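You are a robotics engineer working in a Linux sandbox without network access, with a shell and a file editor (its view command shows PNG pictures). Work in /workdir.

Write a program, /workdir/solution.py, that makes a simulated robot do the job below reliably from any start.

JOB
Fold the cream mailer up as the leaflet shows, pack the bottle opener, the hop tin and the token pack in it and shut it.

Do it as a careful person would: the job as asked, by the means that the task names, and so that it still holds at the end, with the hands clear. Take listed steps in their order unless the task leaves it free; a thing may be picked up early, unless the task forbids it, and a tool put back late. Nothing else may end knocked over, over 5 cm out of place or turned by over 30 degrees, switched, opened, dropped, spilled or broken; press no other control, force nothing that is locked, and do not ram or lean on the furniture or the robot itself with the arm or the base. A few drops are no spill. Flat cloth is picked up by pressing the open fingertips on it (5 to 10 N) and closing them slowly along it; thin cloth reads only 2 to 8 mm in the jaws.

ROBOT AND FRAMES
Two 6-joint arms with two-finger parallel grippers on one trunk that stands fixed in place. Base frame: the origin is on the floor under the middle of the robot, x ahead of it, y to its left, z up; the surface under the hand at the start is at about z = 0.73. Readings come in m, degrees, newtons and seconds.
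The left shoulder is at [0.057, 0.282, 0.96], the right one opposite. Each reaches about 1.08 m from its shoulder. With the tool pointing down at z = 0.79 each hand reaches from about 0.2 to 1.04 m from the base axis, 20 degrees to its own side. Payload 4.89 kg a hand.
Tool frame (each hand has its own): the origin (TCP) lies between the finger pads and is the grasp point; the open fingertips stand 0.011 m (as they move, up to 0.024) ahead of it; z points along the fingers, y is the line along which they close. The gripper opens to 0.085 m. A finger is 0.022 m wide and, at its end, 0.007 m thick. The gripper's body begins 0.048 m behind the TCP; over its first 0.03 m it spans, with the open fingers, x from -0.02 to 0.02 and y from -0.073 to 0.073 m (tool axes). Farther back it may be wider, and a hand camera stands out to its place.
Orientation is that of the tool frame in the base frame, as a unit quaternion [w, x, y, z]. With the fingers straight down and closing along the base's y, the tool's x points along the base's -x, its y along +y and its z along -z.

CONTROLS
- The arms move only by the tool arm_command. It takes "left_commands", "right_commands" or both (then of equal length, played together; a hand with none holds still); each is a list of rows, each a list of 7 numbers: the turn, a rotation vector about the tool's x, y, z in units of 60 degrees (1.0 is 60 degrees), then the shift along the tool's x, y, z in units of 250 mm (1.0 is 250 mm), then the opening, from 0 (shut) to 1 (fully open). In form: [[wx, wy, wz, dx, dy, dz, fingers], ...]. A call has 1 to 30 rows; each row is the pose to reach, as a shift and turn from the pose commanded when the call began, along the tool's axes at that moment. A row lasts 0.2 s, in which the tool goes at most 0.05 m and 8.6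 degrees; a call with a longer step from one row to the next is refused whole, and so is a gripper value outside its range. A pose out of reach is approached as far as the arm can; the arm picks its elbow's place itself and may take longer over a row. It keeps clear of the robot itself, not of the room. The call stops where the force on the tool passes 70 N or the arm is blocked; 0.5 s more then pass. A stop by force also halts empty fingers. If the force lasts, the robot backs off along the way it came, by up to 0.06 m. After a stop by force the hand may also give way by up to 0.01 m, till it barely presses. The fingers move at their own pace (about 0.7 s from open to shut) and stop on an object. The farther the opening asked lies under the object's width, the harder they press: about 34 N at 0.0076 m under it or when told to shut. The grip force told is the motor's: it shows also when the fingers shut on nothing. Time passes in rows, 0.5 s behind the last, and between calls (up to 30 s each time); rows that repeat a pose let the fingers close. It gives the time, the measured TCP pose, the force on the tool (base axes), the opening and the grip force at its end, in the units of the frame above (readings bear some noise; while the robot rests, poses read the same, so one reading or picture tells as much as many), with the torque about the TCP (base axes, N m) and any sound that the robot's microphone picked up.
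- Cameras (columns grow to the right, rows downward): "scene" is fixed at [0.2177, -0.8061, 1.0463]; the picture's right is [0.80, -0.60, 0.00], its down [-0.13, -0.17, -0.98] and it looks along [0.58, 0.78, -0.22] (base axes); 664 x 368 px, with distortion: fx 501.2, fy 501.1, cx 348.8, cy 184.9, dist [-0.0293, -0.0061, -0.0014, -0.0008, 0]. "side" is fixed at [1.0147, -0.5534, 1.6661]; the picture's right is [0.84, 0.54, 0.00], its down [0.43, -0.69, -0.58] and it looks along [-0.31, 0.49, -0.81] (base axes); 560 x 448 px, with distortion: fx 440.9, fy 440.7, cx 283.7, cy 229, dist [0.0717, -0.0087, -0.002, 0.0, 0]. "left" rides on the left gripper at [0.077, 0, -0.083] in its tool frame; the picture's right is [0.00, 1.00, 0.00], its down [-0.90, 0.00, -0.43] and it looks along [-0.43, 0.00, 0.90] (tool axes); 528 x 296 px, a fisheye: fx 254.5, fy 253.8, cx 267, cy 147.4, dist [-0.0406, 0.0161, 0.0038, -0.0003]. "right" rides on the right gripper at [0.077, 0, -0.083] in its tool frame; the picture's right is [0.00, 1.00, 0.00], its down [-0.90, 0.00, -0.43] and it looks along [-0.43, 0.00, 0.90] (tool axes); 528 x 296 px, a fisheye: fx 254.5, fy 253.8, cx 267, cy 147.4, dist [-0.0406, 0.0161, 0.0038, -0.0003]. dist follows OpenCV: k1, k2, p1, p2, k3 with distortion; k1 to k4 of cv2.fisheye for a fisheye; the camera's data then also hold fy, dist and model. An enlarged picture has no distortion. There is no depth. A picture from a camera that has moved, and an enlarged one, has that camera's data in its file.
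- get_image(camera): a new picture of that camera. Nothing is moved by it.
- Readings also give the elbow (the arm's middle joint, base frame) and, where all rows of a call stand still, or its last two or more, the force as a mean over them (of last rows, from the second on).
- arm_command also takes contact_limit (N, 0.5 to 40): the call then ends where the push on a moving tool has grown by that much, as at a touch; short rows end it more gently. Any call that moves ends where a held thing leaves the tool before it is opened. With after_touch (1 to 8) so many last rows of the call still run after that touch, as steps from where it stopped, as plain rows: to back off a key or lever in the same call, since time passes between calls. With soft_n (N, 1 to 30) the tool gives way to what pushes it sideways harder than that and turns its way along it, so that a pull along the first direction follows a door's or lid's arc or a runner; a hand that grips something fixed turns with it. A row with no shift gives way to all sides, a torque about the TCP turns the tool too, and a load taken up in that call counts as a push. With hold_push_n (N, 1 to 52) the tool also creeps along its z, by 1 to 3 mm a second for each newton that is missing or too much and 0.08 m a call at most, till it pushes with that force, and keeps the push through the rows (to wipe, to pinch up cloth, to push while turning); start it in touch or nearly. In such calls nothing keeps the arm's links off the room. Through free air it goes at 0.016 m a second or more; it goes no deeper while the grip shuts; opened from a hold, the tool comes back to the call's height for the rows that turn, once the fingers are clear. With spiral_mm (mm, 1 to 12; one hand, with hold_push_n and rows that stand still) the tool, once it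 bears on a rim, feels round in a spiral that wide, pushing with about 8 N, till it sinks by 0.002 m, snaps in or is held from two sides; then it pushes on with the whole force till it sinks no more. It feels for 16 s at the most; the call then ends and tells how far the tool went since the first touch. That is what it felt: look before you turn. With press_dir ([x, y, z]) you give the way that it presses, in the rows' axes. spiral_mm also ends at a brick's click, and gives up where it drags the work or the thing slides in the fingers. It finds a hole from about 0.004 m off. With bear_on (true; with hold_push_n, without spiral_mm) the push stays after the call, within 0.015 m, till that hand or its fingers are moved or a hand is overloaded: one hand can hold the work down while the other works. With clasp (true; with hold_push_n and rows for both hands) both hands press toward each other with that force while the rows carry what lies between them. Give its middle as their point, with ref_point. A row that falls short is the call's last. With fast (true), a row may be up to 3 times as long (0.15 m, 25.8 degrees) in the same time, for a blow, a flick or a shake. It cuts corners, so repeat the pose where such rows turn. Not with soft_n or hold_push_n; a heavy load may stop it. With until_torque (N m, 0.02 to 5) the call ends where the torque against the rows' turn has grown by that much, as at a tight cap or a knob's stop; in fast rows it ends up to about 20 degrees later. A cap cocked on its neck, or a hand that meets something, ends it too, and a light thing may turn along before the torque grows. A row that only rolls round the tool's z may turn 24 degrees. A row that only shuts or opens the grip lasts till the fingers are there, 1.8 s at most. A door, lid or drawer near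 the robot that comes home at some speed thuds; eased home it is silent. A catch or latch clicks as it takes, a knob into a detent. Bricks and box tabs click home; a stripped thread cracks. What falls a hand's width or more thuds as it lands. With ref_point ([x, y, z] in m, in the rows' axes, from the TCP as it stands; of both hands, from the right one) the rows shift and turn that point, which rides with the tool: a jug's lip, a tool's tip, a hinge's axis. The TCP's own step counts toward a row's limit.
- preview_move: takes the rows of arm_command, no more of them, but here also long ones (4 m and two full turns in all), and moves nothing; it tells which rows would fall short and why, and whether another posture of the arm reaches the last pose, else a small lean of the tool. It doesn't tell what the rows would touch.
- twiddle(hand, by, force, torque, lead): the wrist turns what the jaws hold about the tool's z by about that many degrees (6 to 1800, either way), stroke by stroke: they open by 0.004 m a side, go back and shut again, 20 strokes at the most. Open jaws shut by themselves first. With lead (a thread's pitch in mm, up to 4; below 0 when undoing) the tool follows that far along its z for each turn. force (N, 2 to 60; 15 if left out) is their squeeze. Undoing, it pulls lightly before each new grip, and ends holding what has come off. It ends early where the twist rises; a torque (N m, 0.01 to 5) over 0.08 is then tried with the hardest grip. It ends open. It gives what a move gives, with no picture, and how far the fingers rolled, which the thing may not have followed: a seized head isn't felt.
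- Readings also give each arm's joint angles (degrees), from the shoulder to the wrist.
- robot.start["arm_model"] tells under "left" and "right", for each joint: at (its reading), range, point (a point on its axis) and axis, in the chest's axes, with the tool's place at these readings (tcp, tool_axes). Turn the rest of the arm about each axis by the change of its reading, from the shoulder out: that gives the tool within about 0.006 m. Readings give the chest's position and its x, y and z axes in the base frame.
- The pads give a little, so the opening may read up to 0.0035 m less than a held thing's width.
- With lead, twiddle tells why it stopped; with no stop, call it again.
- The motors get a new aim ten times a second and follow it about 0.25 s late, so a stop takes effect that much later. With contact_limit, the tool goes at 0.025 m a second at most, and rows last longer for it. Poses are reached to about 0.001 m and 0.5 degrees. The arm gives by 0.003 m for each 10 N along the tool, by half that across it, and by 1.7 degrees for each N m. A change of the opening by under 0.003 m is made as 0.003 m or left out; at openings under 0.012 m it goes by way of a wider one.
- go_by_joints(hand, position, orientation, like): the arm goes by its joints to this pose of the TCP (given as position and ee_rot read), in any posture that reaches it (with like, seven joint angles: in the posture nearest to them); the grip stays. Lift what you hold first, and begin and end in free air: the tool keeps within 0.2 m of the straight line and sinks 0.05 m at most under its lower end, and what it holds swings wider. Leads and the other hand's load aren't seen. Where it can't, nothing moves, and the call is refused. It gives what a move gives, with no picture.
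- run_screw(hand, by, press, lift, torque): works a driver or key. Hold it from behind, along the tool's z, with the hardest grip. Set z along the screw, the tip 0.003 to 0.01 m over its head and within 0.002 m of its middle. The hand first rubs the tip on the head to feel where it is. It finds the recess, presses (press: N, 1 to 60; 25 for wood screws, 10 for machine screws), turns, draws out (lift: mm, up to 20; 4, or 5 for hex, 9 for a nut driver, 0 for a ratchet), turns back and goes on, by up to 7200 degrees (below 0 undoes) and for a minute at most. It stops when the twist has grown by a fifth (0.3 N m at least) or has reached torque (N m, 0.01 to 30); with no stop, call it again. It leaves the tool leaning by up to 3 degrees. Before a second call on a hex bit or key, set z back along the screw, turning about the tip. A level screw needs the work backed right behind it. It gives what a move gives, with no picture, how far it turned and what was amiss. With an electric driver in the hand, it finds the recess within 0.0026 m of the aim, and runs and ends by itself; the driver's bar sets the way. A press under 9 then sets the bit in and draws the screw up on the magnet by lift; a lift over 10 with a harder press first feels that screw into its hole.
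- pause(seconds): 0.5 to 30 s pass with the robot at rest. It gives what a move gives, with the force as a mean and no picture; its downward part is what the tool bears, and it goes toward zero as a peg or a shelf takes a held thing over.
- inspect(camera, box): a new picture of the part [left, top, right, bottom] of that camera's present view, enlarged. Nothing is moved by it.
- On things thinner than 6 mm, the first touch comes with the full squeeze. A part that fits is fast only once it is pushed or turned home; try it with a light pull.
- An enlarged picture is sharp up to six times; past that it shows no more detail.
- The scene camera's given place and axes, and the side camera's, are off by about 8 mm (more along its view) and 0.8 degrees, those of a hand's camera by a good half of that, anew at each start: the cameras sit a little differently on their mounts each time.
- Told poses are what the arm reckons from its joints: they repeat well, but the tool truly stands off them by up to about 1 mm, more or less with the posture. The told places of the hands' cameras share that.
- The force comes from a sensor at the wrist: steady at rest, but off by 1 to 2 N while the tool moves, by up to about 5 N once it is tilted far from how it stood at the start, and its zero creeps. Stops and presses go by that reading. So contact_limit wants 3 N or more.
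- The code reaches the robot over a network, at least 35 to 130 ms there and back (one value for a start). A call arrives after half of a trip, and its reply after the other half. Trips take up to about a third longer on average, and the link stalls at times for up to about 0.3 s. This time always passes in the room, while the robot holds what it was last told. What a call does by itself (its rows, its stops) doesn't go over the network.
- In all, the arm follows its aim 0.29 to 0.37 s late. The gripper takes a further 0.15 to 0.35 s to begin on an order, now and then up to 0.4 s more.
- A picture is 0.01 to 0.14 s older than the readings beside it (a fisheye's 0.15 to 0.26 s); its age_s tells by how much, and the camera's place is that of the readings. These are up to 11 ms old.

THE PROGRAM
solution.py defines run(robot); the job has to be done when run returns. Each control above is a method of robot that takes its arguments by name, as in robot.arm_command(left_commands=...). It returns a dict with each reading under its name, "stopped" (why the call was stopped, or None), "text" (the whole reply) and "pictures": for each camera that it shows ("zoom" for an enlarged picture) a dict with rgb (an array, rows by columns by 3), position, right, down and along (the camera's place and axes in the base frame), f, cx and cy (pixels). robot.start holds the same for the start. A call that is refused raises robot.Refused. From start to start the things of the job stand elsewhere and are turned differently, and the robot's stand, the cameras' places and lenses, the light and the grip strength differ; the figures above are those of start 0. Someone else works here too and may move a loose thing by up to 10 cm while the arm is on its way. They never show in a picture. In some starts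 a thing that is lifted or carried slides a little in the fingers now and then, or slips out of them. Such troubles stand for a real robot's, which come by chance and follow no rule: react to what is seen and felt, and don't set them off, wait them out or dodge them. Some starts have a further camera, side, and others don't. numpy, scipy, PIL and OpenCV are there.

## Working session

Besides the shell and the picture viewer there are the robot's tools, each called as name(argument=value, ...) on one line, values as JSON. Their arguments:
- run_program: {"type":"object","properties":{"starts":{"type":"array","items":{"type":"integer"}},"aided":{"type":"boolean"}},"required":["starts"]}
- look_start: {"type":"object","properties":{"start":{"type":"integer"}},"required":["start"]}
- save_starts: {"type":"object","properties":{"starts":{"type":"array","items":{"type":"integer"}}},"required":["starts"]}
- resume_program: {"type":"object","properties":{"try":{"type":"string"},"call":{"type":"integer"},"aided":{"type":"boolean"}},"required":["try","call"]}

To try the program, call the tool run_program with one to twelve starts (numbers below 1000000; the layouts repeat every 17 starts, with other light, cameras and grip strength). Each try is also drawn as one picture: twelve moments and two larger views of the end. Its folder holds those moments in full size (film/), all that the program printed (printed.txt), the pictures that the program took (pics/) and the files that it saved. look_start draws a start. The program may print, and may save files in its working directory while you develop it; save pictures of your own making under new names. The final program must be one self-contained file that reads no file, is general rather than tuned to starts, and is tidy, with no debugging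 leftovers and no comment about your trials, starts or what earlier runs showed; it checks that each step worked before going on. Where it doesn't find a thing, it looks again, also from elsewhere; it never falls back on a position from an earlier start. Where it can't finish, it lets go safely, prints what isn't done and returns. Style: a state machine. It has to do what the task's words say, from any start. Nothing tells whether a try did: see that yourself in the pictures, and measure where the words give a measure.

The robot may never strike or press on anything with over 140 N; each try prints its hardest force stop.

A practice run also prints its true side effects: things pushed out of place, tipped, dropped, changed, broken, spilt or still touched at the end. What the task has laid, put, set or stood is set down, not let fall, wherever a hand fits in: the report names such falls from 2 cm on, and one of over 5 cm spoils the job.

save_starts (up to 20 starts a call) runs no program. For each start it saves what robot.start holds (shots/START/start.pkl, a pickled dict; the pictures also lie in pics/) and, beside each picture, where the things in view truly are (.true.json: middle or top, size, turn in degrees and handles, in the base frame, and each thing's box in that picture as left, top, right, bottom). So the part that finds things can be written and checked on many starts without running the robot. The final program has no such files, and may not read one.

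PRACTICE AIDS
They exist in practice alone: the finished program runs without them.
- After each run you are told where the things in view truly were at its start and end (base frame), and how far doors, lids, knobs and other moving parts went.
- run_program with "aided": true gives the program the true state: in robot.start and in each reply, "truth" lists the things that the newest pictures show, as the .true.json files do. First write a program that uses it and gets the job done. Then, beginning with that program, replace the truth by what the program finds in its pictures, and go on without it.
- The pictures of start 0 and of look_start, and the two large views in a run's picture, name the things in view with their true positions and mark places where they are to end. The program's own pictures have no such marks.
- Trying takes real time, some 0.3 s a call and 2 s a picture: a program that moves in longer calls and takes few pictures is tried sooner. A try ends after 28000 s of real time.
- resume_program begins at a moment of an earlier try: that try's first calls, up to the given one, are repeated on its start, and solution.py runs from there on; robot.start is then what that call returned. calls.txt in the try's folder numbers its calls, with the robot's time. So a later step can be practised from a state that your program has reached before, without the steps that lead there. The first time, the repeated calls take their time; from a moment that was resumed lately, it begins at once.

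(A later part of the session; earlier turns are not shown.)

```bash
cd /workdir; cat src/a_geom.py src/c_rig.py
```

```text
"""Folds the cream mailer, packs the opener, the tin and the token pack in it and shuts it.

Lengths are in mm and angles in degrees. In the mailer's own frame X runs from the middle of its
bottom toward the lid, Y to the left and Z up from the table. A hand or side is +1 (left) or -1
(right). A pose is (TCP position, rotation matrix, opening).
"""
import re
from collections import Counter

import cv2
import numpy as np
from scipy.spatial.transform import Rotation

EX, EY, EZ = np.eye(3)
DOWN = np.diag([-1.0, 1.0, -1.0])
TABLE = 730.0
CARD = 3.0
HAND = {1: 'left', -1: 'right'}
SIDE = {1: 'L', -1: 'R'}


class Setback(Exception):
    """A step did not work out; it may be tried again."""


# ---------------------------------------------------------------------------------------------
# Geometry
# ---------------------------------------------------------------------------------------------

def turn(axis, angle):
    return cv2.Rodrigues(np.asarray(axis, float) * np.radians(angle))[0]


def wrap(angle, period=360):
    return (angle + period / 2) % period - period / 2


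def aim(ahead=0, left=0, roll=0):
    """The tool pointing down, rolled, then tipped to point ahead and to the left."""
    return turn(EX, left) @ turn(EY, -ahead) @ DOWN @ turn(EZ, roll)


def tip_reach(opening):
    """How far the fingertips stand ahead of the TCP."""
    return np.sqrt(57.5 ** 2 - (opening / 2 - 5.7) ** 2) - 34.5


def tip_at(point, rot, opening=0, offset=(0, 0, 0)):
    """The pose that brings the middle of the fingertips, plus a tool offset, to the point."""
    lever = np.add(offset, (0, 0, tip_reach(opening)))
    return np.asarray(point, float) - rot @ lever, rot, opening


def touching(point, normal, rot, gap=0):
    """The pose in which the shut fingertips just touch a face at the point."""
    normal = np.asarray(normal, float)
    stand_off = 11 * abs(rot[:, 0] @ normal) + 7.5 * abs(rot[:, 1] @ normal) + gap
    return tip_at(np.add(point, stand_off * normal), rot)


def shifted(pose, x=0, y=0, z=0):
    return pose[0] + (x, y, z), pose[1], pose[2]


def opened(pose, opening):
    return pose[0], pose[1], opening


def swung(pose, axis, angle, pivot):
    rot = turn(axis, angle)
    return rot @ (pose[0] - pivot) + pivot, rot @ pose[1], pose[2]


def tip_dip(pose):
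    """How far the lowest corner of the fingertips lies under their middle."""
    return np.abs(pose[1][2, :2]) @ (11, pose[2] / 2 + 7.5)


def arm_foot(hand):
    return np.array([60.0, 420 * hand, 960])


def spare_reach(hand, pose):
    """How much farther than a pose in the base frame the arm can stretch."""
    x, y, z = pose[0] - 242 * pose[1][:, 2] - arm_foot(hand)
    return 817 - np.hypot(np.sqrt(max(x * x + y * y - 133 ** 2, 0)) - 100, z)


def leant(hand, pose, lean):
    """The pose tipped outward, away from the arm's foot, with the fingertips as high as before."""
    tip = pose[0] + pose[1][:, 2] * tip_reach(pose[2])
    axis = np.cross(tip - arm_foot(hand), EZ)
    tipped = swung(pose, axis / np.linalg.norm(axis), lean, tip)
    return shifted(tipped, z=tip_dip(tipped) - tip_dip(pose))


def lean_needed(hand, pose, lift=0):
    """The least lean with which the arm reaches the pose, also when it is lifted."""
    for lean in range(0, 40, 2):
        if spare_reach(hand, shifted(leant(hand, pose, lean), z=lift)) > 18:
            return lean
    return 40


def within_reach(hand, pose, lift=0):
    return leant(hand, pose, lean_needed(hand, pose, lift))


class Frame:
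    """A place and heading on the table. Called with a pose, it gives that pose in the base frame."""

    def __init__(self, x, y, yaw, z=0.0):
        self.x, self.y, self.yaw = x, y, yaw
        self.origin = np.array([x, y, TABLE + z])
        self.rot = turn(EZ, yaw)

    def point(self, local):
        return np.asarray(local, float) @ self.rot.T + self.origin

    def local(self, point):
        return (np.asarray(point, float) - self.origin) @ self.rot

    def __call__(self, pose):
        return self.point(pose[0]), self.rot @ pose[1], pose[2]


class Slab:
    """A convex outline with a thickness; it may hang on another slab by a crease."""

    def __init__(self, outline, parent=None, pivot=(0, 0), axis=EX, z=(0, CARD)):
        corners = np.array(outline, float)
        if cv2.contourArea(corners.astype(np.float32), True) < 0:
            corners = corners[::-1]
        self.corners, self.parent, self.axis, self.z = corners, parent, axis, z
        self.pivot = np.array([*pivot, CARD / 2])
        sides = np.roll(corners, -1, 0) - corners
        lengths = np.linalg.norm(sides, axis=1)
        self.normals = sides[:, ::-1] * (1, -1) / lengths[:, None]
        self.offsets = (self.normals * corners).sum(1)
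        rim = []
        for corner, side, length, normal in zip(corners, sides, lengths, self.normals):
            count = int(length / 7 + 0.5)
            for k in range(count):
                rim += [[*(corner + side * (k + 0.5) / count), level, *side / length, 0, *normal, 0] for level in z]
        self.rim, self.along, self.outward = np.split(np.array(rim), 3, axis=1)

    def covers(self, points, margin=0.0):
        return (points[:, :2] @ self.normals.T < self.offsets + margin).all(1)


def mailer_panels():
    """F and B are the front and back walls. Per side: e ears, o outer wall, t its top, i inner wall, w wing."""
    def both_halves(half):
        return half + [(x, -y) for x, y in half[::-1]]

    panels = {
        'base': Slab(both_halves([(-61.6, 103.2), (61.6, 103.2)])),
        'F': Slab(both_halves([(-124.5, 100), (-61.6, 100)]), 'base', (-61.6, 0), EY),
        'B': Slab(both_halves([(61.6, 100), (124.5, 100)]), 'base', (61.6, 0), -EY),
        'lid': Slab(both_halves([(124.5, 93), (244, 93)]), 'B', (124.5, 0), -EY),
        'flap': Slab(both_halves([(244, 88), (278, 88), (294, 82), (300.5, 66)]), 'lid', (244, 0), -EY),
    }
    ear = [(123, 100), (121, 132), (107.5, 157), (69, 157), (65, 153), (65, 100)]
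    wing = [(127, 92), (140, 119), (163, 138), (177.5, 146), (218, 146), (237, 92)]
    for s, k in SIDE.items():
        for name, parent, crease, outline in (
                ('eF', 'F', 100, [(-x, y) for x, y in ear]),
                ('eB', 'B', 100, ear),
                ('o', 'base', 103.2, [(-63.5, 103.2), (63.5, 103.2), (63.5, 166.3), (-63.5, 166.3)]),
                ('t', 'o' + k, 166.3, [(-60, 166.3), (60, 166.3), (60, 173.2), (-60, 173.2)]),
                ('i', 't' + k, 173.2, [(-59.5, 173.2), (59.5, 173.2), (56, 234.5), (-56, 234.5)]),
                ('w', 'lid', 92, wing)):
            panels[name + k] = Slab([(x, y * s) for x, y in outline], parent, (0, crease * s), EX * s)
    return panels


MAILER = mailer_panels()
INTERIOR = Slab([(-60, -95), (60, -95), (60, 95), (-60, 95)])
ITEMS = {
    'bottle opener': {
        'handle': Slab([(-60, -12), (17, -12), (17, 12), (-60, 12)], z=(0, 18)),
        'head': Slab([(17, -9), (40, -19), (55, -19), (60, -14), (60, 14), (55, 19), (40, 19), (17, 9)],
                     z=(7.5, 10.5))},
    'hop tin': {'tin': Slab([27.2 * turn(EZ, a)[:2, 0] for a in range(0, 360, 18)], z=(0, 19))},
    'token pack': {'pack': Slab([(-37.5, -23), (37.5, -23), (37.5, 23), (-37.5, 23)], z=(0, 18))},
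}


def placement(folds, name, model=MAILER):
    """Rotation and shift that take a panel from the flat blank to where the folds put it."""
    slab = model[name]
    if slab.parent is None:
        return np.eye(3), np.zeros(3)
    rot, shift = placement(folds, slab.parent, model)
    fold = turn(slab.axis, folds.get(name, 0))
    return rot @ fold, shift + rot @ (slab.pivot - fold @ slab.pivot)


def on_panel(folds, name, x, y, z=CARD / 2):
    rot, shift = placement(folds, name)
    return rot @ (x, y, z) + shift


def outer_normal(folds, name):
    return -placement(folds, name)[0][:, 2]


def pushing(folds, name, x, y, rot, gap=0):
    """The shut fingertips on the outer face of a panel."""
    return touching(on_panel(folds, name, x, y, 0), outer_normal(folds, name), rot, gap)




# ---------------------------------------------------------------------------------------------
# The robot
# ---------------------------------------------------------------------------------------------

def rotation_vector(start, end):
    """The turn from one orientation to another, in degrees about the first one's axes."""
    return np.degrees(Rotation.from_matrix(start.T @ end).as_rotvec())


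class Rig:
    """The two arms, driven along poses in the base frame, and their cameras."""

    def __init__(self, robot):
        self.robot, self.reading = robot, robot.start
        self.cameras = {hand: Camera() for hand in HAND}
        self.aims = {hand: (self.position(hand), self.rotation(hand), min(85, self.gap(hand))) for hand in HAND}
        self.adrift = set(HAND)
        self.clicks = 0
        self.load = None

    def position(self, hand):
        return np.array(self.reading[HAND[hand] + '_position']) * 1000

    def rotation(self, hand):
        return Rotation.from_quat(np.roll(self.reading[HAND[hand] + '_ee_rot'], -1)).as_matrix()

    def force(self, hand):
        return np.array(self.reading[HAND[hand] + '_contact_force'], float)

    def gap(self, hand):
        return self.reading[HAND[hand] + '_opening'] * 1000

    def tip_height(self, hand):
        """How high the lowest corner of the fingertips stands over the table."""
        pose = self.position(hand), self.rotation(hand), self.gap(hand)
        return pose[0][2] + pose[1][2, 2] * tip_reach(pose[2]) - tip_dip(pose) - TABLE

    def call(self, control, **arguments):
        try:
            reply = getattr(self.robot, control)(**arguments)
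        except self.robot.Refused as refusal:
            raise Setback(f'{control} was refused: {refusal}')
        if 'left_position' in reply:
            self.reading = reply
        self.clicks += str(reply.get('heard')).count('click')
        return reply

    def views(self, hands=HAND):
        return [View(self.call('get_image', camera=HAND[hand])['pictures'][HAND[hand]], self.cameras[hand])
                for hand in hands]

    def wait(self, seconds):
        self.call('pause', seconds=seconds)

    def rows(self, paths, step, swing):
        """Cuts the hands' paths into rows of one length that are short enough."""
        rows = {hand: [self.aims[hand]] for hand in paths}
        for k in range(max(map(len, paths.values()))):
            legs = {hand: (rows[hand][-1], path[min(k, len(path) - 1)]) for hand, path in paths.items()}
            shifts = [np.linalg.norm(b[0] - a[0]) / step for a, b in legs.values()]
            turns = [np.linalg.norm(rotation_vector(a[1], b[1])) / swing for a, b in legs.values()]
            count = int(np.ceil(max(1, *shifts, *turns)))
            for hand, (a, b) in legs.items():
                rows[hand] += [(a[0] + (b[0] - a[0]) * part, a[1] @ turn(rotation_vector(a[1], b[1]), part), b[2])
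                               for part in np.arange(1, count + 1) / count]
        return {hand: path[1:] for hand, path in rows.items()}

    def move(self, paths, step=48, swing=8.3, **options):
        """Leads each hand through its poses. Tells whether a touch, where one is watched for, ended the move."""
        restarts = 0
        while all(paths.values()):
            rows = self.rows(paths, step, swing)
            commands = {}
            for hand, path in rows.items():
                place, rot, _ = self.aims[hand]
                commands[HAND[hand] + '_commands'] = [
                    np.r_[rotation_vector(rot, pose[1]) / 60, (pose[0] - place) @ rot / 250, pose[2] / 85].tolist()
                    for pose in path[:30]]
            reply = self.call('arm_command', **commands, **options)
            stop, short = reply['stopped'], 'out of reach' in reply['text']
            row = re.search(r'row (\d+)', stop or '')
            done = int(row.group(1)) if row else 30
            astray = bool(stop or short or 'hold_push_n' in options)
            for hand, path in rows.items():
                self.aims[hand] = path[:done][-1]
                if astray or hand in self.adrift:
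                    self.aims[hand] = self.position(hand), self.rotation(hand), self.aims[hand][2]
            self.adrift = (self.adrift | set(HAND if stop else rows)) if astray else self.adrift - set(rows)
            if short:
                raise Setback('a pose was out of reach')
            if stop and 'left the tool' in stop and self.load is None and restarts < 5:
                restarts, done = restarts + 1, done - 1
            elif stop and 'contact_limit' in options and 'left the tool' not in stop:
                return True
            elif stop:
                raise Setback(stop)
            paths = {hand: path[done:] for hand, path in rows.items()}
        return False

    def bear_down(self, hand, newtons):
        """Presses straight down where the hand is, and keeps the push."""
        pose = self.aims[hand]
        self.move({hand: [pose] * 2}, hold_push_n=newtons, bear_on=True, press_dir=(-pose[1][2]).tolist())
```

```bash
cd /workdir; cat src/d_plan.py src/e_moves.py
```

```text
# ---------------------------------------------------------------------------------------------
# Room on the table
# ---------------------------------------------------------------------------------------------

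OVERHANG = 38
ITEM_MARGIN = 12
HAND_ROOM = 92
SIDE_ROOM = [Slab([(-50, -400), (65, -400), (65, 400), (-50, 400)])]
LID_ROOM = [Slab([(170, -280), (330, -280), (330, 0), (170, 0)])]


def work_place(table, frame, goal):
    """Where the box is folded up: square to the robot, wholly on the table, clear of the trunk and near the goal."""
    nearest = max(table.edge + 115, 555)
    return Frame(np.clip(frame.x, nearest, nearest + 25), np.clip(frame.y, goal.y - 45, goal.y + 45), 0)


def box_distance(frame, point):
    """How far a point lies from the walls of the folded box and from the wings of its upright lid."""
    x, y, _ = frame.local(point)
    return min(np.hypot(max(abs(x) - 65, 0), max(abs(y) - 106, 0)), np.hypot(x - 62, max(abs(y) - 146, 0)))


def roomy_place(frame, grip, others):
    """The nearest place for the box that leaves room for a hand at the grip and stays off the other items."""
    shifts = sorted(((x, y) for x in range(0, 101, 10) for y in range(-160, 161, 10)), key=np.linalg.norm)
    for x, y in shifts:
        place = Frame(frame.x + x, frame.y + y, 0)
        if box_distance(place, grip) > HAND_ROOM + 12 and all(box_distance(place, other) > 65 for other in others):
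            return place
    raise Setback('there is no room to slide the box to')


def route(start, goal, pivot=None):
    """Closely spaced frames from start to goal; with a pivot, the blank turns there about its middle."""
    yaw = wrap(start.yaw)
    stops = [(start.x, start.y, yaw)]
    if pivot is not None:
        stops += [(*(pivot - 55 * turn(EZ, a)[:2, 0]), a) for a in np.linspace(yaw, 0, int(abs(yaw) / 6) + 2)]
    stops = np.array(stops + [(goal.x, goal.y, 0)])
    frames = [Frame(*stops[0])]
    for a, b in zip(stops, stops[1:]):
        count = int(np.abs((b - a) / (25, 25, 6.1)).max()) + 1
        frames += [Frame(*place) for place in np.linspace(a, b, count + 1)[1:]]
    return frames


def room_to_fold(table, frames):
    """The cells that the card and the hands sweep from the flat blank's route on."""
    grid, goal = table.grid, frames[-1]
    return (grid.covered(MAILER.values(), frames) | grid.covered(LID_ROOM, [goal])
            | grid.covered(SIDE_ROOM, [work_place(table, goal, goal)]))


def plan_route(table, start, items, goal=None):
    """The way of the flat blank to a goal at the table's near edge that keeps clear of what stands about."""
    grid = table.grid
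    near_obstacles = grid.distance(table.obstacles) < 25
    near_items = [grid.distance(grid.covered(item.model.values(), [item.frame])) < ITEM_MARGIN for item in items]
    x = max(table.edge + 124.5 - OVERHANG, 444)
    rightmost = max(table.right + 360, 375 - x)
    plans = []
    for y in [goal.y] if goal else np.arange(rightmost, max(table.left - 360, rightmost + 1), 15):
        pivots = [np.array([table.edge + inset, y]) for inset in (200, 225)]
        for pivot in [None] * int(abs(wrap(start.yaw)) < 25) + pivots:
            frames = route(start, Frame(x, y, 0), pivot)
            swept = room_to_fold(table, frames[1:])
            cost = (10 * (swept & near_obstacles).sum() + 25 * sum((swept & cells).any() for cells in near_items)
                    + abs(y) * 0.3 + 1.5 * len(frames) + 60 * (pivot is not None))
            plans.append((cost, frames))
    return min(plans, key=lambda plan: plan[0])[1]


def notch_finger(notch, roll, gap, z):
    """The shut fingers in a notch (signs of its X and Y) between an outer wall and an ear of the flat blank."""
    rot = aim(roll=roll)
    return tip_at((*np.multiply(notch, np.abs(rot[:2, :2]) @ (11, 7.5) + gap + (63.5, 157)), z), rot)


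def plan_stroke(table, frames):
    """The notches in which two fingers can take the blank farthest along the frames.

    Opposite notches turn it; once it lies nearly square, the two far ones draw it toward the robot.
    Returns the frames covered, each hand's notch and the fingers' roll.
    """
    pairs = [({1: (x, y), -1: (-x, -y)}, 0) for x in (-1, 1) for y in (1, -1)]
    if max(abs(frame.yaw) for frame in frames) < 15 and frames[0].x > frames[-1].x - 10:
        pairs.append(({hand: (1, hand) for hand in HAND}, 5))
    strokes = []
    for notches, bonus in pairs:
        count, stretch = 0, 0
        for frame in frames:
            poses = {hand: frame(notch_finger(notches[hand], 0, 0, 0)) for hand in HAND}
            spare = min(spare_reach(hand, pose) for hand, pose in poses.items())
            left, right = poses[1][0], poses[-1][0]
            if left[1] - right[1] < 120 or min(left[0], right[0]) < table.edge + 5 or spare < -115:
                break
            count, stretch = count + 1, max(stretch, -spare)
        middle = (frames[0].yaw + frames[max(count - 1, 0)].yaw) / 2
        strokes.append((count + bonus - stretch / 10, frames[:count], notches, 90 * round(middle / 90)))
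    return max(strokes, key=lambda stroke: (len(stroke[1]) > 1, stroke[0]))[1:]


def parking_place(table, needed, item, others, hand, middle):
    """The nearest free spot for an item on its hand's side of the table."""
    grid = table.grid
    radius = max(np.hypot(*slab.corners.T).max() for slab in item.model.values())
    taken = needed | ~table.top
    for other in others:
        taken |= grid.distance(grid.covered(other.model.values(), [other.frame])) < 15
    room = np.minimum(grid.distance(taken), grid.distance(table.obstacles) - 45) - radius
    cost = np.hypot(grid.x - item.frame.x, grid.y - item.frame.y) + 50 * np.maximum(35 - room, 0)
    reach = np.hypot(grid.x - arm_foot(hand)[0], grid.y - arm_foot(hand)[1])
    cost[((grid.y - middle) * hand < 0) | (reach > 830) | (room < 5)] = np.inf
    k = np.unravel_index(cost.argmin(), cost.shape)
    if np.isinf(cost[k]):
        raise Setback('no free spot on the table')
    return np.array([grid.x[k], grid.y[k]])


# ---------------------------------------------------------------------------------------------
# Poses and paths, in the mailer's frame
# ---------------------------------------------------------------------------------------------

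def looking(hand, height=235):
    return tip_at((-60, 165 * hand, height), aim(12, -8 * hand))


def aside(hand):
    return tip_at((-50, 280 * hand, 170), aim())


def pinching(hand, angle, opening, y):
    """The jaws on the front wall, which stands at the angle."""
    rot = turn(EY, angle - 90) @ aim(roll=90 * hand)
    return opened(tip_at(on_panel({'F': angle}, 'F', -91.6, y), rot, CARD), opening)


def front_wall_finger(angle):
    """Up to 70 degrees the finger's narrow side carries the wall's edge; from there on its tip pushes."""
    if angle <= 70:
        return tip_at(on_panel({'F': angle}, 'F', -124.5, -30, 0), aim(20, 10), 0, (-11, 0, -20))
    return pushing({'F': angle}, 'F', -108, -30, aim(np.interp(angle, (80, 120), (20, 22)),
                                                     np.interp(angle, (80, 120), (10, 20))))


UNDER_LID = turn(EZ, 18) @ aim(0, 58, 90)


def lid_lifter(angle):
    """The finger that carries the tuck flap's edge and so raises the lid and the back wall."""
    return tip_at(on_panel({'B': angle - 5, 'lid': 7}, 'flap', 264, -88, 0), UNDER_LID, 0, (11, -7.5, -22))


def ear_finger(side, wall, standing, angle, gap=0):
    name = 'e' + wall + SIDE[side]
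    if wall == 'F':
        x, y, rot = -97, 140, aim(18 - angle / 6, -50 * side)
    else:
        x, y = 97, np.interp(angle, (30, 70), (146, 140))
        rot = aim(np.interp(angle, (-35, 0, 40, 146), (-10, 3, 20, 12)), -55 * side)
    return pushing({wall: standing, name: angle}, name, x, y * side, rot, gap)


def side_folds(side, outer, top=0, inner=0):
    return {letter + SIDE[side]: angle for letter, angle in zip('oti', (outer, top, inner))}


def side_lifter(side, angle):
    """The finger that carries the inner wall's edge and so raises the whole side."""
    edge = on_panel(side_folds(side, angle), 'i' + SIDE[side], -10, 234 * side, 0)
    return tip_at(edge, aim(0, -45 * side), 0, (0, -14.5 * side, -24))


def side_pusher(side, outer, top=0):
    return pushing(side_folds(side, outer, top), 'i' + SIDE[side], -10, 213 * side, aim(0, -45 * side))


def side_roller(side, rolled, lean, opening=None, y=224):
    """The inner finger on the inner wall, rolled in that far; the outer finger backs the outer wall."""
    top = min(95, rolled * 0.8)
    point = on_panel(side_folds(side, 90, top, rolled - top), 'i' + SIDE[side], -10, y * side, 0)
    if opening is None:
        opening = (105.5 - abs(point[1])) / np.cos(np.radians(lean)) + max(0, -37 * np.tan(np.radians(lean)))
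    return tip_at(point, aim(0, -lean * side), opening, (0, -side * opening / 2, 0))


def flap_grip(standing, angle, opening):
    """The left hand's jaws on the tuck flap of the upright lid."""
    rot = turn(EY, 90 - standing - angle) @ aim(0, -55, -90)
    return opened(tip_at(on_panel({'B': standing, 'flap': angle}, 'flap', 272, 60), rot, CARD), opening)


def wing_grip(side, angle, out, standing, lid=0, opening=None, gap=0):
    """One finger on the wing, that far out from its crease; the other one behind the lid."""
    name = 'w' + SIDE[side]
    folds = {'B': standing, 'lid': lid, name: angle}
    rot = turn(EY, 90 - standing - lid) @ aim(0, -70 * side, -90 * side)
    normal, back = outer_normal(folds, name), outer_normal(folds, 'lid')
    finger = on_panel(folds, name, 182, (92 + out) * side, 0)
    finger = finger + normal * (11 * abs(rot[:, 0] @ normal) + 3.75 * abs(rot[:, 1] @ normal) + gap)
    if opening is None:
        opening = (on_panel(folds, 'lid', 182, 0, 0) - finger) @ back - 3.75
    return tip_at(finger + back * (opening / 2 + 3.75), rot, opening)


def astride_lid(lid, flap, lean, out, opening=None):
    """The open jaws astride the crease between lid and flap, the front finger that far out on the flap."""
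    folds = {'B': 90, 'lid': lid, 'flap': flap}
    rot = aim(lean, 0, -90)
    flap_normal, lid_normal = outer_normal(folds, 'flap'), outer_normal(folds, 'lid')
    closing = rot[:, 1] * np.sign(rot[0, 1])
    finger = on_panel(folds, 'flap', 244 + out, 50, 0) + flap_normal * max(0, 7.5 * closing @ flap_normal)
    if opening is None:
        opening = (on_panel(folds, 'lid', 200, 50, 0) - finger) @ lid_normal / (closing @ lid_normal)
    return tip_at(finger + closing * opening / 2, rot, opening)


def on_lid(lid, lean):
    """The rear one of the open fingers on top of the lid."""
    rot = aim(lean, 0, -90)
    return tip_at(on_panel({'B': 90, 'lid': lid}, 'lid', 204, 50, 0), rot, 70, (0, 35 * np.sign(rot[0, 1]), 0))


class Packing:
    """How an item is gripped (place along it, width, rolls) and where and how turned it goes down in the box."""

    def __init__(self, along, width, rolls, spot, heading, lean=(0, 0)):
        self.along, self.width, self.rolls = along, width, rolls
        self.spot, self.heading, self.lean = spot, heading, lean

    def grip(self, roll):
        return tip_at((self.along, 0, 4), aim(roll=roll), self.width)


PACKING = {
    'bottle opener': Packing(-10, 24, (0, 180), (0, 10), -90, (4, 0)),
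    'hop tin': Packing(0, 54, (0,), (-17, 34), 0, (0, 4)),
    'token pack': Packing(0, 75, (90, -90), (-20, -27), 90, (0, -6)),
}
```

```bash
cd /workdir; sed -n 1,330p src/f_job.py
```

```text
# ---------------------------------------------------------------------------------------------
# The job
# ---------------------------------------------------------------------------------------------

STANDING = 70
CREASED = 87
SHUT = 87
TRIES = {'search_for': 4, 'align_blank': 14, 'clear_away': 5, 'pack': 4, 'crease_wing': 4}


class Job:
    """A state machine: after each state the hands draw back and look, and what they see picks the next."""

    def __init__(self, robot):
        self.rig = Rig(robot)
        self.mailer = self.table = self.route = self.frame = None
        self.items, self.packed, self.underway = {}, {}, {}
        self.latched = set()
        self.touched = []
        self.creased = set()
        self.lid_seated = False
        self.tries = Counter()
        self.attempt = 0

    @property
    def folds(self):
        return self.mailer.state

    def run(self):
        while True:
            try:
                state, *arguments = step = self.next_state()
                if state is None:
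                    print('The mailer is folded, packed and shut.')
                    return
                self.attempt = self.tries[step]
                self.tries[step] += 1
                if self.attempt >= TRIES.get(state.__name__, 3):
                    break
                state(*arguments)
            except Setback as setback:
                print(f'{state.__name__} {arguments}: {setback}')
                self.retreat()
            if not self.look():
                break
        print('Not done:', ', '.join(self.left_to_do()))

    def next_state(self):
        """The first step of the job that the last look does not show as done."""
        if self.mailer is None:
            return (self.survey,)
        folds = self.folds
        if folds['lid'] < 20:
            for name in ITEMS:
                if name not in self.items and name not in self.packed:
                    return self.search_for, name
            if folds['F'] < 25:
                self.route = plan_route(self.table, self.frame, self.items.values(), self.route and self.route[-1])
            for name in self.items:
                if self.in_the_way(name):
                    return self.clear_away, name
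            if folds['F'] < 25 and not self.aligned():
                return (self.align_blank,)
            if folds['F'] < STANDING or 'F' not in self.creased:
                return (self.raise_front_wall,)
            if folds['B'] < STANDING or 'B' not in self.creased:
                return (self.raise_back_wall,)
            for side in (-1, 1):
                if side not in self.latched and self.open_ears(side):
                    return self.fold_ears, side
            for side in (1, -1):
                if side not in self.latched:
                    return self.roll_side_wall, side
            for name in ITEMS:
                if name not in self.packed:
                    return self.make_room if self.crowded(name) else self.pack, name
                if self.push_needed(name):
                    return self.push_home, name
            if 'flap' not in self.creased:
                return (self.crease_flap,)
            for side in (1, -1):
                if folds['w' + SIDE[side]] < CREASED:
                    return self.crease_wing, side
        return (None if self.lid_seated and folds['lid'] >= SHUT else self.shut_lid,)

    def left_to_do(self):
        steps = ['folding the mailer'] * (len(self.latched) < 2)
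        return steps + [f'packing the {name}' for name in ITEMS if name not in self.packed] + ['shutting the lid']

    def aligned(self):
        frame, goal = self.mailer.frame, self.route[-1]
        return -15 < frame.x - goal.x < 13 and abs(frame.y - goal.y) < 18 and abs(wrap(frame.yaw)) < 7

    def open_ears(self, side):
        return [wall for wall in 'FB' if self.folds['e' + wall + SIDE[side]] < STANDING]

    def room_needed(self):
        """The cells of the table that the card and the hands will still sweep."""
        if self.folds['B'] < STANDING:
            return room_to_fold(self.table, self.route if self.folds['F'] < 25 else [self.mailer.frame])
        place = work_place(self.table, self.frame, self.route[-1])
        return self.table.grid.covered(SIDE_ROOM * (len(self.latched) < 2), [place])

    def in_the_way(self, name):
        """Whether an item hinders the folding, or lies too far off to be taken from straight above."""
        grid, item = self.table.grid, self.items[name]
        distance = grid.distance(self.room_needed())[grid.covered(item.model.values(), [item.frame])]
        return (distance.min(initial=np.inf) < ITEM_MARGIN - 5
                or spare_reach(self.hand_for(name), shifted(self.grip_on(name)[1], z=30)) < 20)

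    def crowded(self, name):
        """Whether an item lies so close to the folded box that the gripper has no room over it."""
        return len(self.latched) == 2 and box_distance(self.frame, self.grip_on(name)[1][0]) < HAND_ROOM

    # Moving and looking -------------------------------------------------------------------------

    def go(self, paths, **options):
        """Leads the hands along paths given in the mailer's frame."""
        return self.rig.move({hand: [self.frame(pose) for pose in path] for hand, path in paths.items()}, **options)

    def views_from(self, poses):
        self.rig.move({hand: [within_reach(hand, pose)] * 3 for hand, pose in poses.items()})
        return self.rig.views(poses)

    def overview(self, shift=0):
        """Views of the near and the far part of the table."""
        return [view for x, y, ahead in ((470, 260, 0), (690, 300, 10))
                for view in self.views_from({hand: (np.array([x + shift, (y + shift) * hand, 1150]), aim(ahead), 0)
                                             for hand in HAND})]

    def expect(self, **folds):
        """Notes the folds that a state is about to work on, with the angles they should end at."""
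        self.touched += folds
        self.folds.update(folds)

    def look(self):
        """Finds the mailer, its folds and the items again. Tells whether it could."""
        for attempt in range(3):
            if self.mailer is None:
                return True
            flat = self.folds['F'] < STANDING
            x, y, _ = self.mailer.frame.point((40 * flat, 0, 0))
            stand = Frame(x - 25 * attempt, y, 0)
            try:
                views = self.views_from({hand: stand(looking(hand, 235 + 35 * flat + 60 * attempt)) for hand in HAND})
                standing = [wall for wall in 'FB' if self.folds[wall] > 25 and self.folds['lid'] < 20]
                self.mailer = track(self.mailer, views, list(dict.fromkeys(standing + self.touched)))
            except Setback as setback:
                print('look:', setback)
                continue
            self.frame, self.touched = self.mailer.frame, []
            self.note_items(views)
            return True
        return False

    def note_items(self, views):
        """Follows the items on the table and in the box, as far as the views show them."""
        grid, open_table = self.table.grid, self.open_table(views)
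        for name, known in self.items.items():
            near = np.hypot(grid.x - known.frame.x, grid.y - known.frame.y) < 150
            item = find_item(name, views, grid, open_table & near)
            if item and np.linalg.norm(item.frame.origin - known.frame.origin) > 20:
                self.items[name] = item
        if len(self.latched) < 2 or self.folds['lid'] > 20:
            return
        grid = Grid(self.frame.origin[:2] - 150, self.frame.origin[:2] + 150, 3.0)
        inside = grid.covered([INTERIOR], [self.frame])
        for name in ITEMS:
            for floor in (CARD, CARD + 18) * (name not in self.items):
                item = find_item(name, views, grid, inside, floor, PACKING[name].heading)
                if item:
                    self.packed[name] = item
                    break

    def open_table(self, views):
        """The cells of the table's top that neither the mailer nor anything else covers."""
        grid = self.table.grid
        points = self.frame.local(np.c_[grid.x.ravel(), grid.y.ravel(), np.full(grid.x.size, TABLE + 10)])
        hidden = np.all([self.mailer.hidden(points, view) for view in views], 0).reshape(grid.x.shape)
        return self.table.top & ~self.table.obstacles & ~hidden

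    def retreat(self):
        """Sets down or lets go of what the hands hold, and draws them out of the work."""
        rig = self.rig
        try:
            if rig.load:
                hand, rig.load = rig.load, None
                if rig.gap(hand) > rig.aims[hand][2] + 3:
                    place, rot, opening = rig.aims[hand]
                    rig.move({hand: [(np.array([*place[:2], TABLE + 20]), rot, opening)]}, contact_limit=6)
            for hand in HAND:
                if rig.gap(hand) > max(1.5, rig.aims[hand][2] + 1):
                    rig.move({hand: [opened(rig.aims[hand], min(85, rig.gap(hand) + 14))]})
            paths = {}
            for hand, (place, rot, opening) in rig.aims.items():
                back = place - 140 * rot[:, 2]
                paths[hand] = [within_reach(hand, (back, rot, opening))]
                if self.frame:
                    x, y, z = self.frame.local(back)
                    out = self.frame.point((x, hand * max(hand * y, 290), max(z, 170)))
                    paths[hand] += [(out, rot, opening)] * bool(x > 40 and self.folds['B'] > 20)
            rig.move(paths)
        except Setback as setback:
            print('retreat:', setback)

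    # States: getting ready ----------------------------------------------------------------------

    def survey(self):
        """Finds the blank, the table and the items, and learns how the cameras sit."""
        cameras = self.rig.cameras = {hand: Camera() for hand in HAND}
        views = self.overview(35 * self.attempt)
        for view in views[:2]:
            view.learn_table_colour()
        blank = find_blank(views)
        x, y, _ = blank.frame.point((55, 0, 0))
        views += self.views_from({
            hand: (np.array([min(x, 720), y + 170 * hand, 1060]), aim(0, -12 * hand, 80 * hand), 0) for hand in HAND})
        blank.fit(views, windows=(9, 7, 5, 3, 2, 2), mounts=[camera.mount for camera in cameras.values()])
        if min(blank.support(views[:2]), blank.support(views[-2:])) < 0.5:
            raise Setback('the flat mailer is not in sight')
        self.mailer, self.frame, self.table = blank, blank.frame, Table(views, blank)
        self.folds.update({name: 0.0 for name in MAILER if name != 'base'})
        for name in ITEMS:
            item = find_item(name, views, self.table.grid, self.open_table(views))
            if item:
                self.items[name] = item

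    def search_for(self, name):
        """Looks over the table for an item. If that fails, the box is slid out from under what may lean on it."""
        if self.attempt and name in self.underway:
            hand = self.underway[name]
            self.hold_box(-hand, Frame(self.frame.x, self.frame.y - 60 * hand, 0))
            self.release_box(-hand)
        views = self.overview(35 * self.attempt - 35)
        item = find_item(name, views, self.table.grid, self.open_table(views))
        if item is None:
            raise Setback('it is not in sight')
        self.items[name] = item

    def clear_away(self, name):
        """Moves an item that lies in the way of the folding to a free spot."""
        hand = self.hand_for(name)
        grip = self.pick_up(hand, name)
        item = self.items[name]
        others = [other for other in self.items.values() if other is not item]
        x, y = parking_place(self.table, self.room_needed(), item, others, hand, self.route[-1].y)
        there = shifted(grip, x - item.frame.x, y - item.frame.y)
        del self.items[name]
        self.rig.move({hand: [shifted(grip, z=28), shifted(there, z=28), shifted(there, z=10)]}, step=35)
        self.set_down(hand, there, 20)
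        item.state.update(x=x, y=y)
        self.items[name] = item
        self.spot(hand, name)

    def align_blank(self):
        """Slides and turns the flat blank toward the table's edge, one finger in a notch at each end."""
        frames, notches, roll = plan_stroke(self.table, self.route)
        if len(frames) < 2:
            raise Setback('the fingers cannot get at the blank')

        def upright(hand, place, gap, z):
            return place(notch_finger(notches[hand], roll, gap, z))

        def fingers(places, gap, z):
            return {hand: [leant(hand, upright(hand, place, gap, z + table[hand]), leans[hand]) for place in places]
                    for hand in HAND}

        leans = {hand: max(lean_needed(hand, upright(hand, place, 5, 0), 60) for place in frames) for hand in HAND}
        table = dict.fromkeys(HAND, 0)
        views = self.views_from({hand: upright(hand, frames[0], 5, 110) for hand in HAND})
        self.mailer = track(self.mailer, views, [])
        seen = self.mailer.frame
        if np.hypot(seen.x - frames[0].x, seen.y - frames[0].y) > 8 or abs(wrap(seen.yaw - frames[0].yaw)) > 3:
            raise Setback('the blank has been moved')
        self.rig.move(fingers([seen], 5, 12))
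        self.rig.move(fingers([seen], 5, 3), contact_limit=8)
        self.rig.move(fingers([seen] * 2, 5, -1))
        table = {hand: self.rig.tip_height(hand) for hand in HAND}
        log('   table', table)  # dev
        if max(table.values()) > 2.4:
            raise Setback('a finger came down on the card')
        skim = max(0.5 - 0.1 * self.attempt, 0.2)
        self.rig.move(fingers([seen], 5, skim))
        self.rig.move(fingers([seen] + frames[1:] + frames[-1:], 2, skim), step=8)
        self.folds.update(x=frames[-1].x, y=frames[-1].y, yaw=frames[-1].yaw)
        self.rig.move({hand: fingers(frames[-1:], 4, 3)[hand] + fingers(frames[-1:], 4, 60)[hand] for hand in HAND})

    # States: folding ----------------------------------------------------------------------------

    def raise_front_wall(self):
        """Lifts the overhanging wall from below and bends it well past upright, so that it stays up."""
        seen = self.folds['F']
        self.expect(F=84)
        hold = touching((18, 10, CARD), EZ, aim(0, -28))
        angles = [a for a in (*range(0, 130, 10), 128, 135, 141, 146, 146) if a > seen - 15]
        start = front_wall_finger(angles[0])
        self.go({1: [shifted(hold, z=60), shifted(hold, z=3)], -1: [shifted(start, -10, 0, 90), shifted(start, -10)]})
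        self.rig.bear_down(1, 22)
        self.go({-1: [shifted(start, z=-12)] + [front_wall_finger(a) for a in angles if a <= 30]}, step=10)
        self.go({-1: [front_wall_finger(a) for a in angles if 30 < a <= 120]}, step=6)
        self.go({-1: [front_wall_finger(a) for a in angles if a > 120]}, step=2)
        self.rig.wait(12)
        self.creased.add('F')
        back = [pushing({'F': a}, 'F', -108, -30, aim(22, 20)) for a in (130, 110, 90, 70)]
        self.go({-1: back + [shifted(back[-1], -10, -15, 60)]})
        self.go({1: [shifted(hold, z=100)]})

    def raise_back_wall(self):
        """Tips the blank by its front wall to get a finger under the lid, then bends the back wall over."""
        front, seen = self.folds['F'], self.folds['B']
        self.expect(B=90, eBL=-24, eBR=-24)
        corner_hold = touching((-15, 170, CARD), EZ, aim(0, -30))
        if seen < 25:
            low = touching((260, -62, 2), EZ, UNDER_LID)
            middle_hold = touching((5, 0, CARD), EZ, aim(5, -28))
            self.pinch(1, 25)
            self.slide_box(1, Frame(min(self.frame.x, max(595, self.table.edge + 45)), self.frame.y, 0),
                           pinching(1, front, 0, 25))
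            self.go({-1: [shifted(aside(-1), 100), shifted(low, 0, -100, 120), shifted(low, 0, -100, 5)]})
            self.go({1: [swung(pinching(1, front - 15, 0, 25), EX, -14, (0, 200, 0))]}, step=30, swing=5)
            self.go({-1: [low]}, step=25)
            self.go({1: [shifted(pinching(1, front - 5, 0, 25), z=1)], -1: [lid_lifter(11)]}, step=25, swing=5)
            self.go({1: [pinching(1, front - 5, 30, 25)]})
            self.go({1: [shifted(pinching(1, front, 30, 25), -10, 0, 60), shifted(middle_hold, z=75),
                         shifted(middle_hold, z=8)]})
            self.rig.bear_down(1, 20)
            self.go({-1: [lid_lifter(a) for a in (*range(15, 91, 5), 80, 70, 60, 50, 40)]})
            self.go({1: [shifted(middle_hold, z=20), shifted(corner_hold, z=20), shifted(corner_hold, z=3)]})
```

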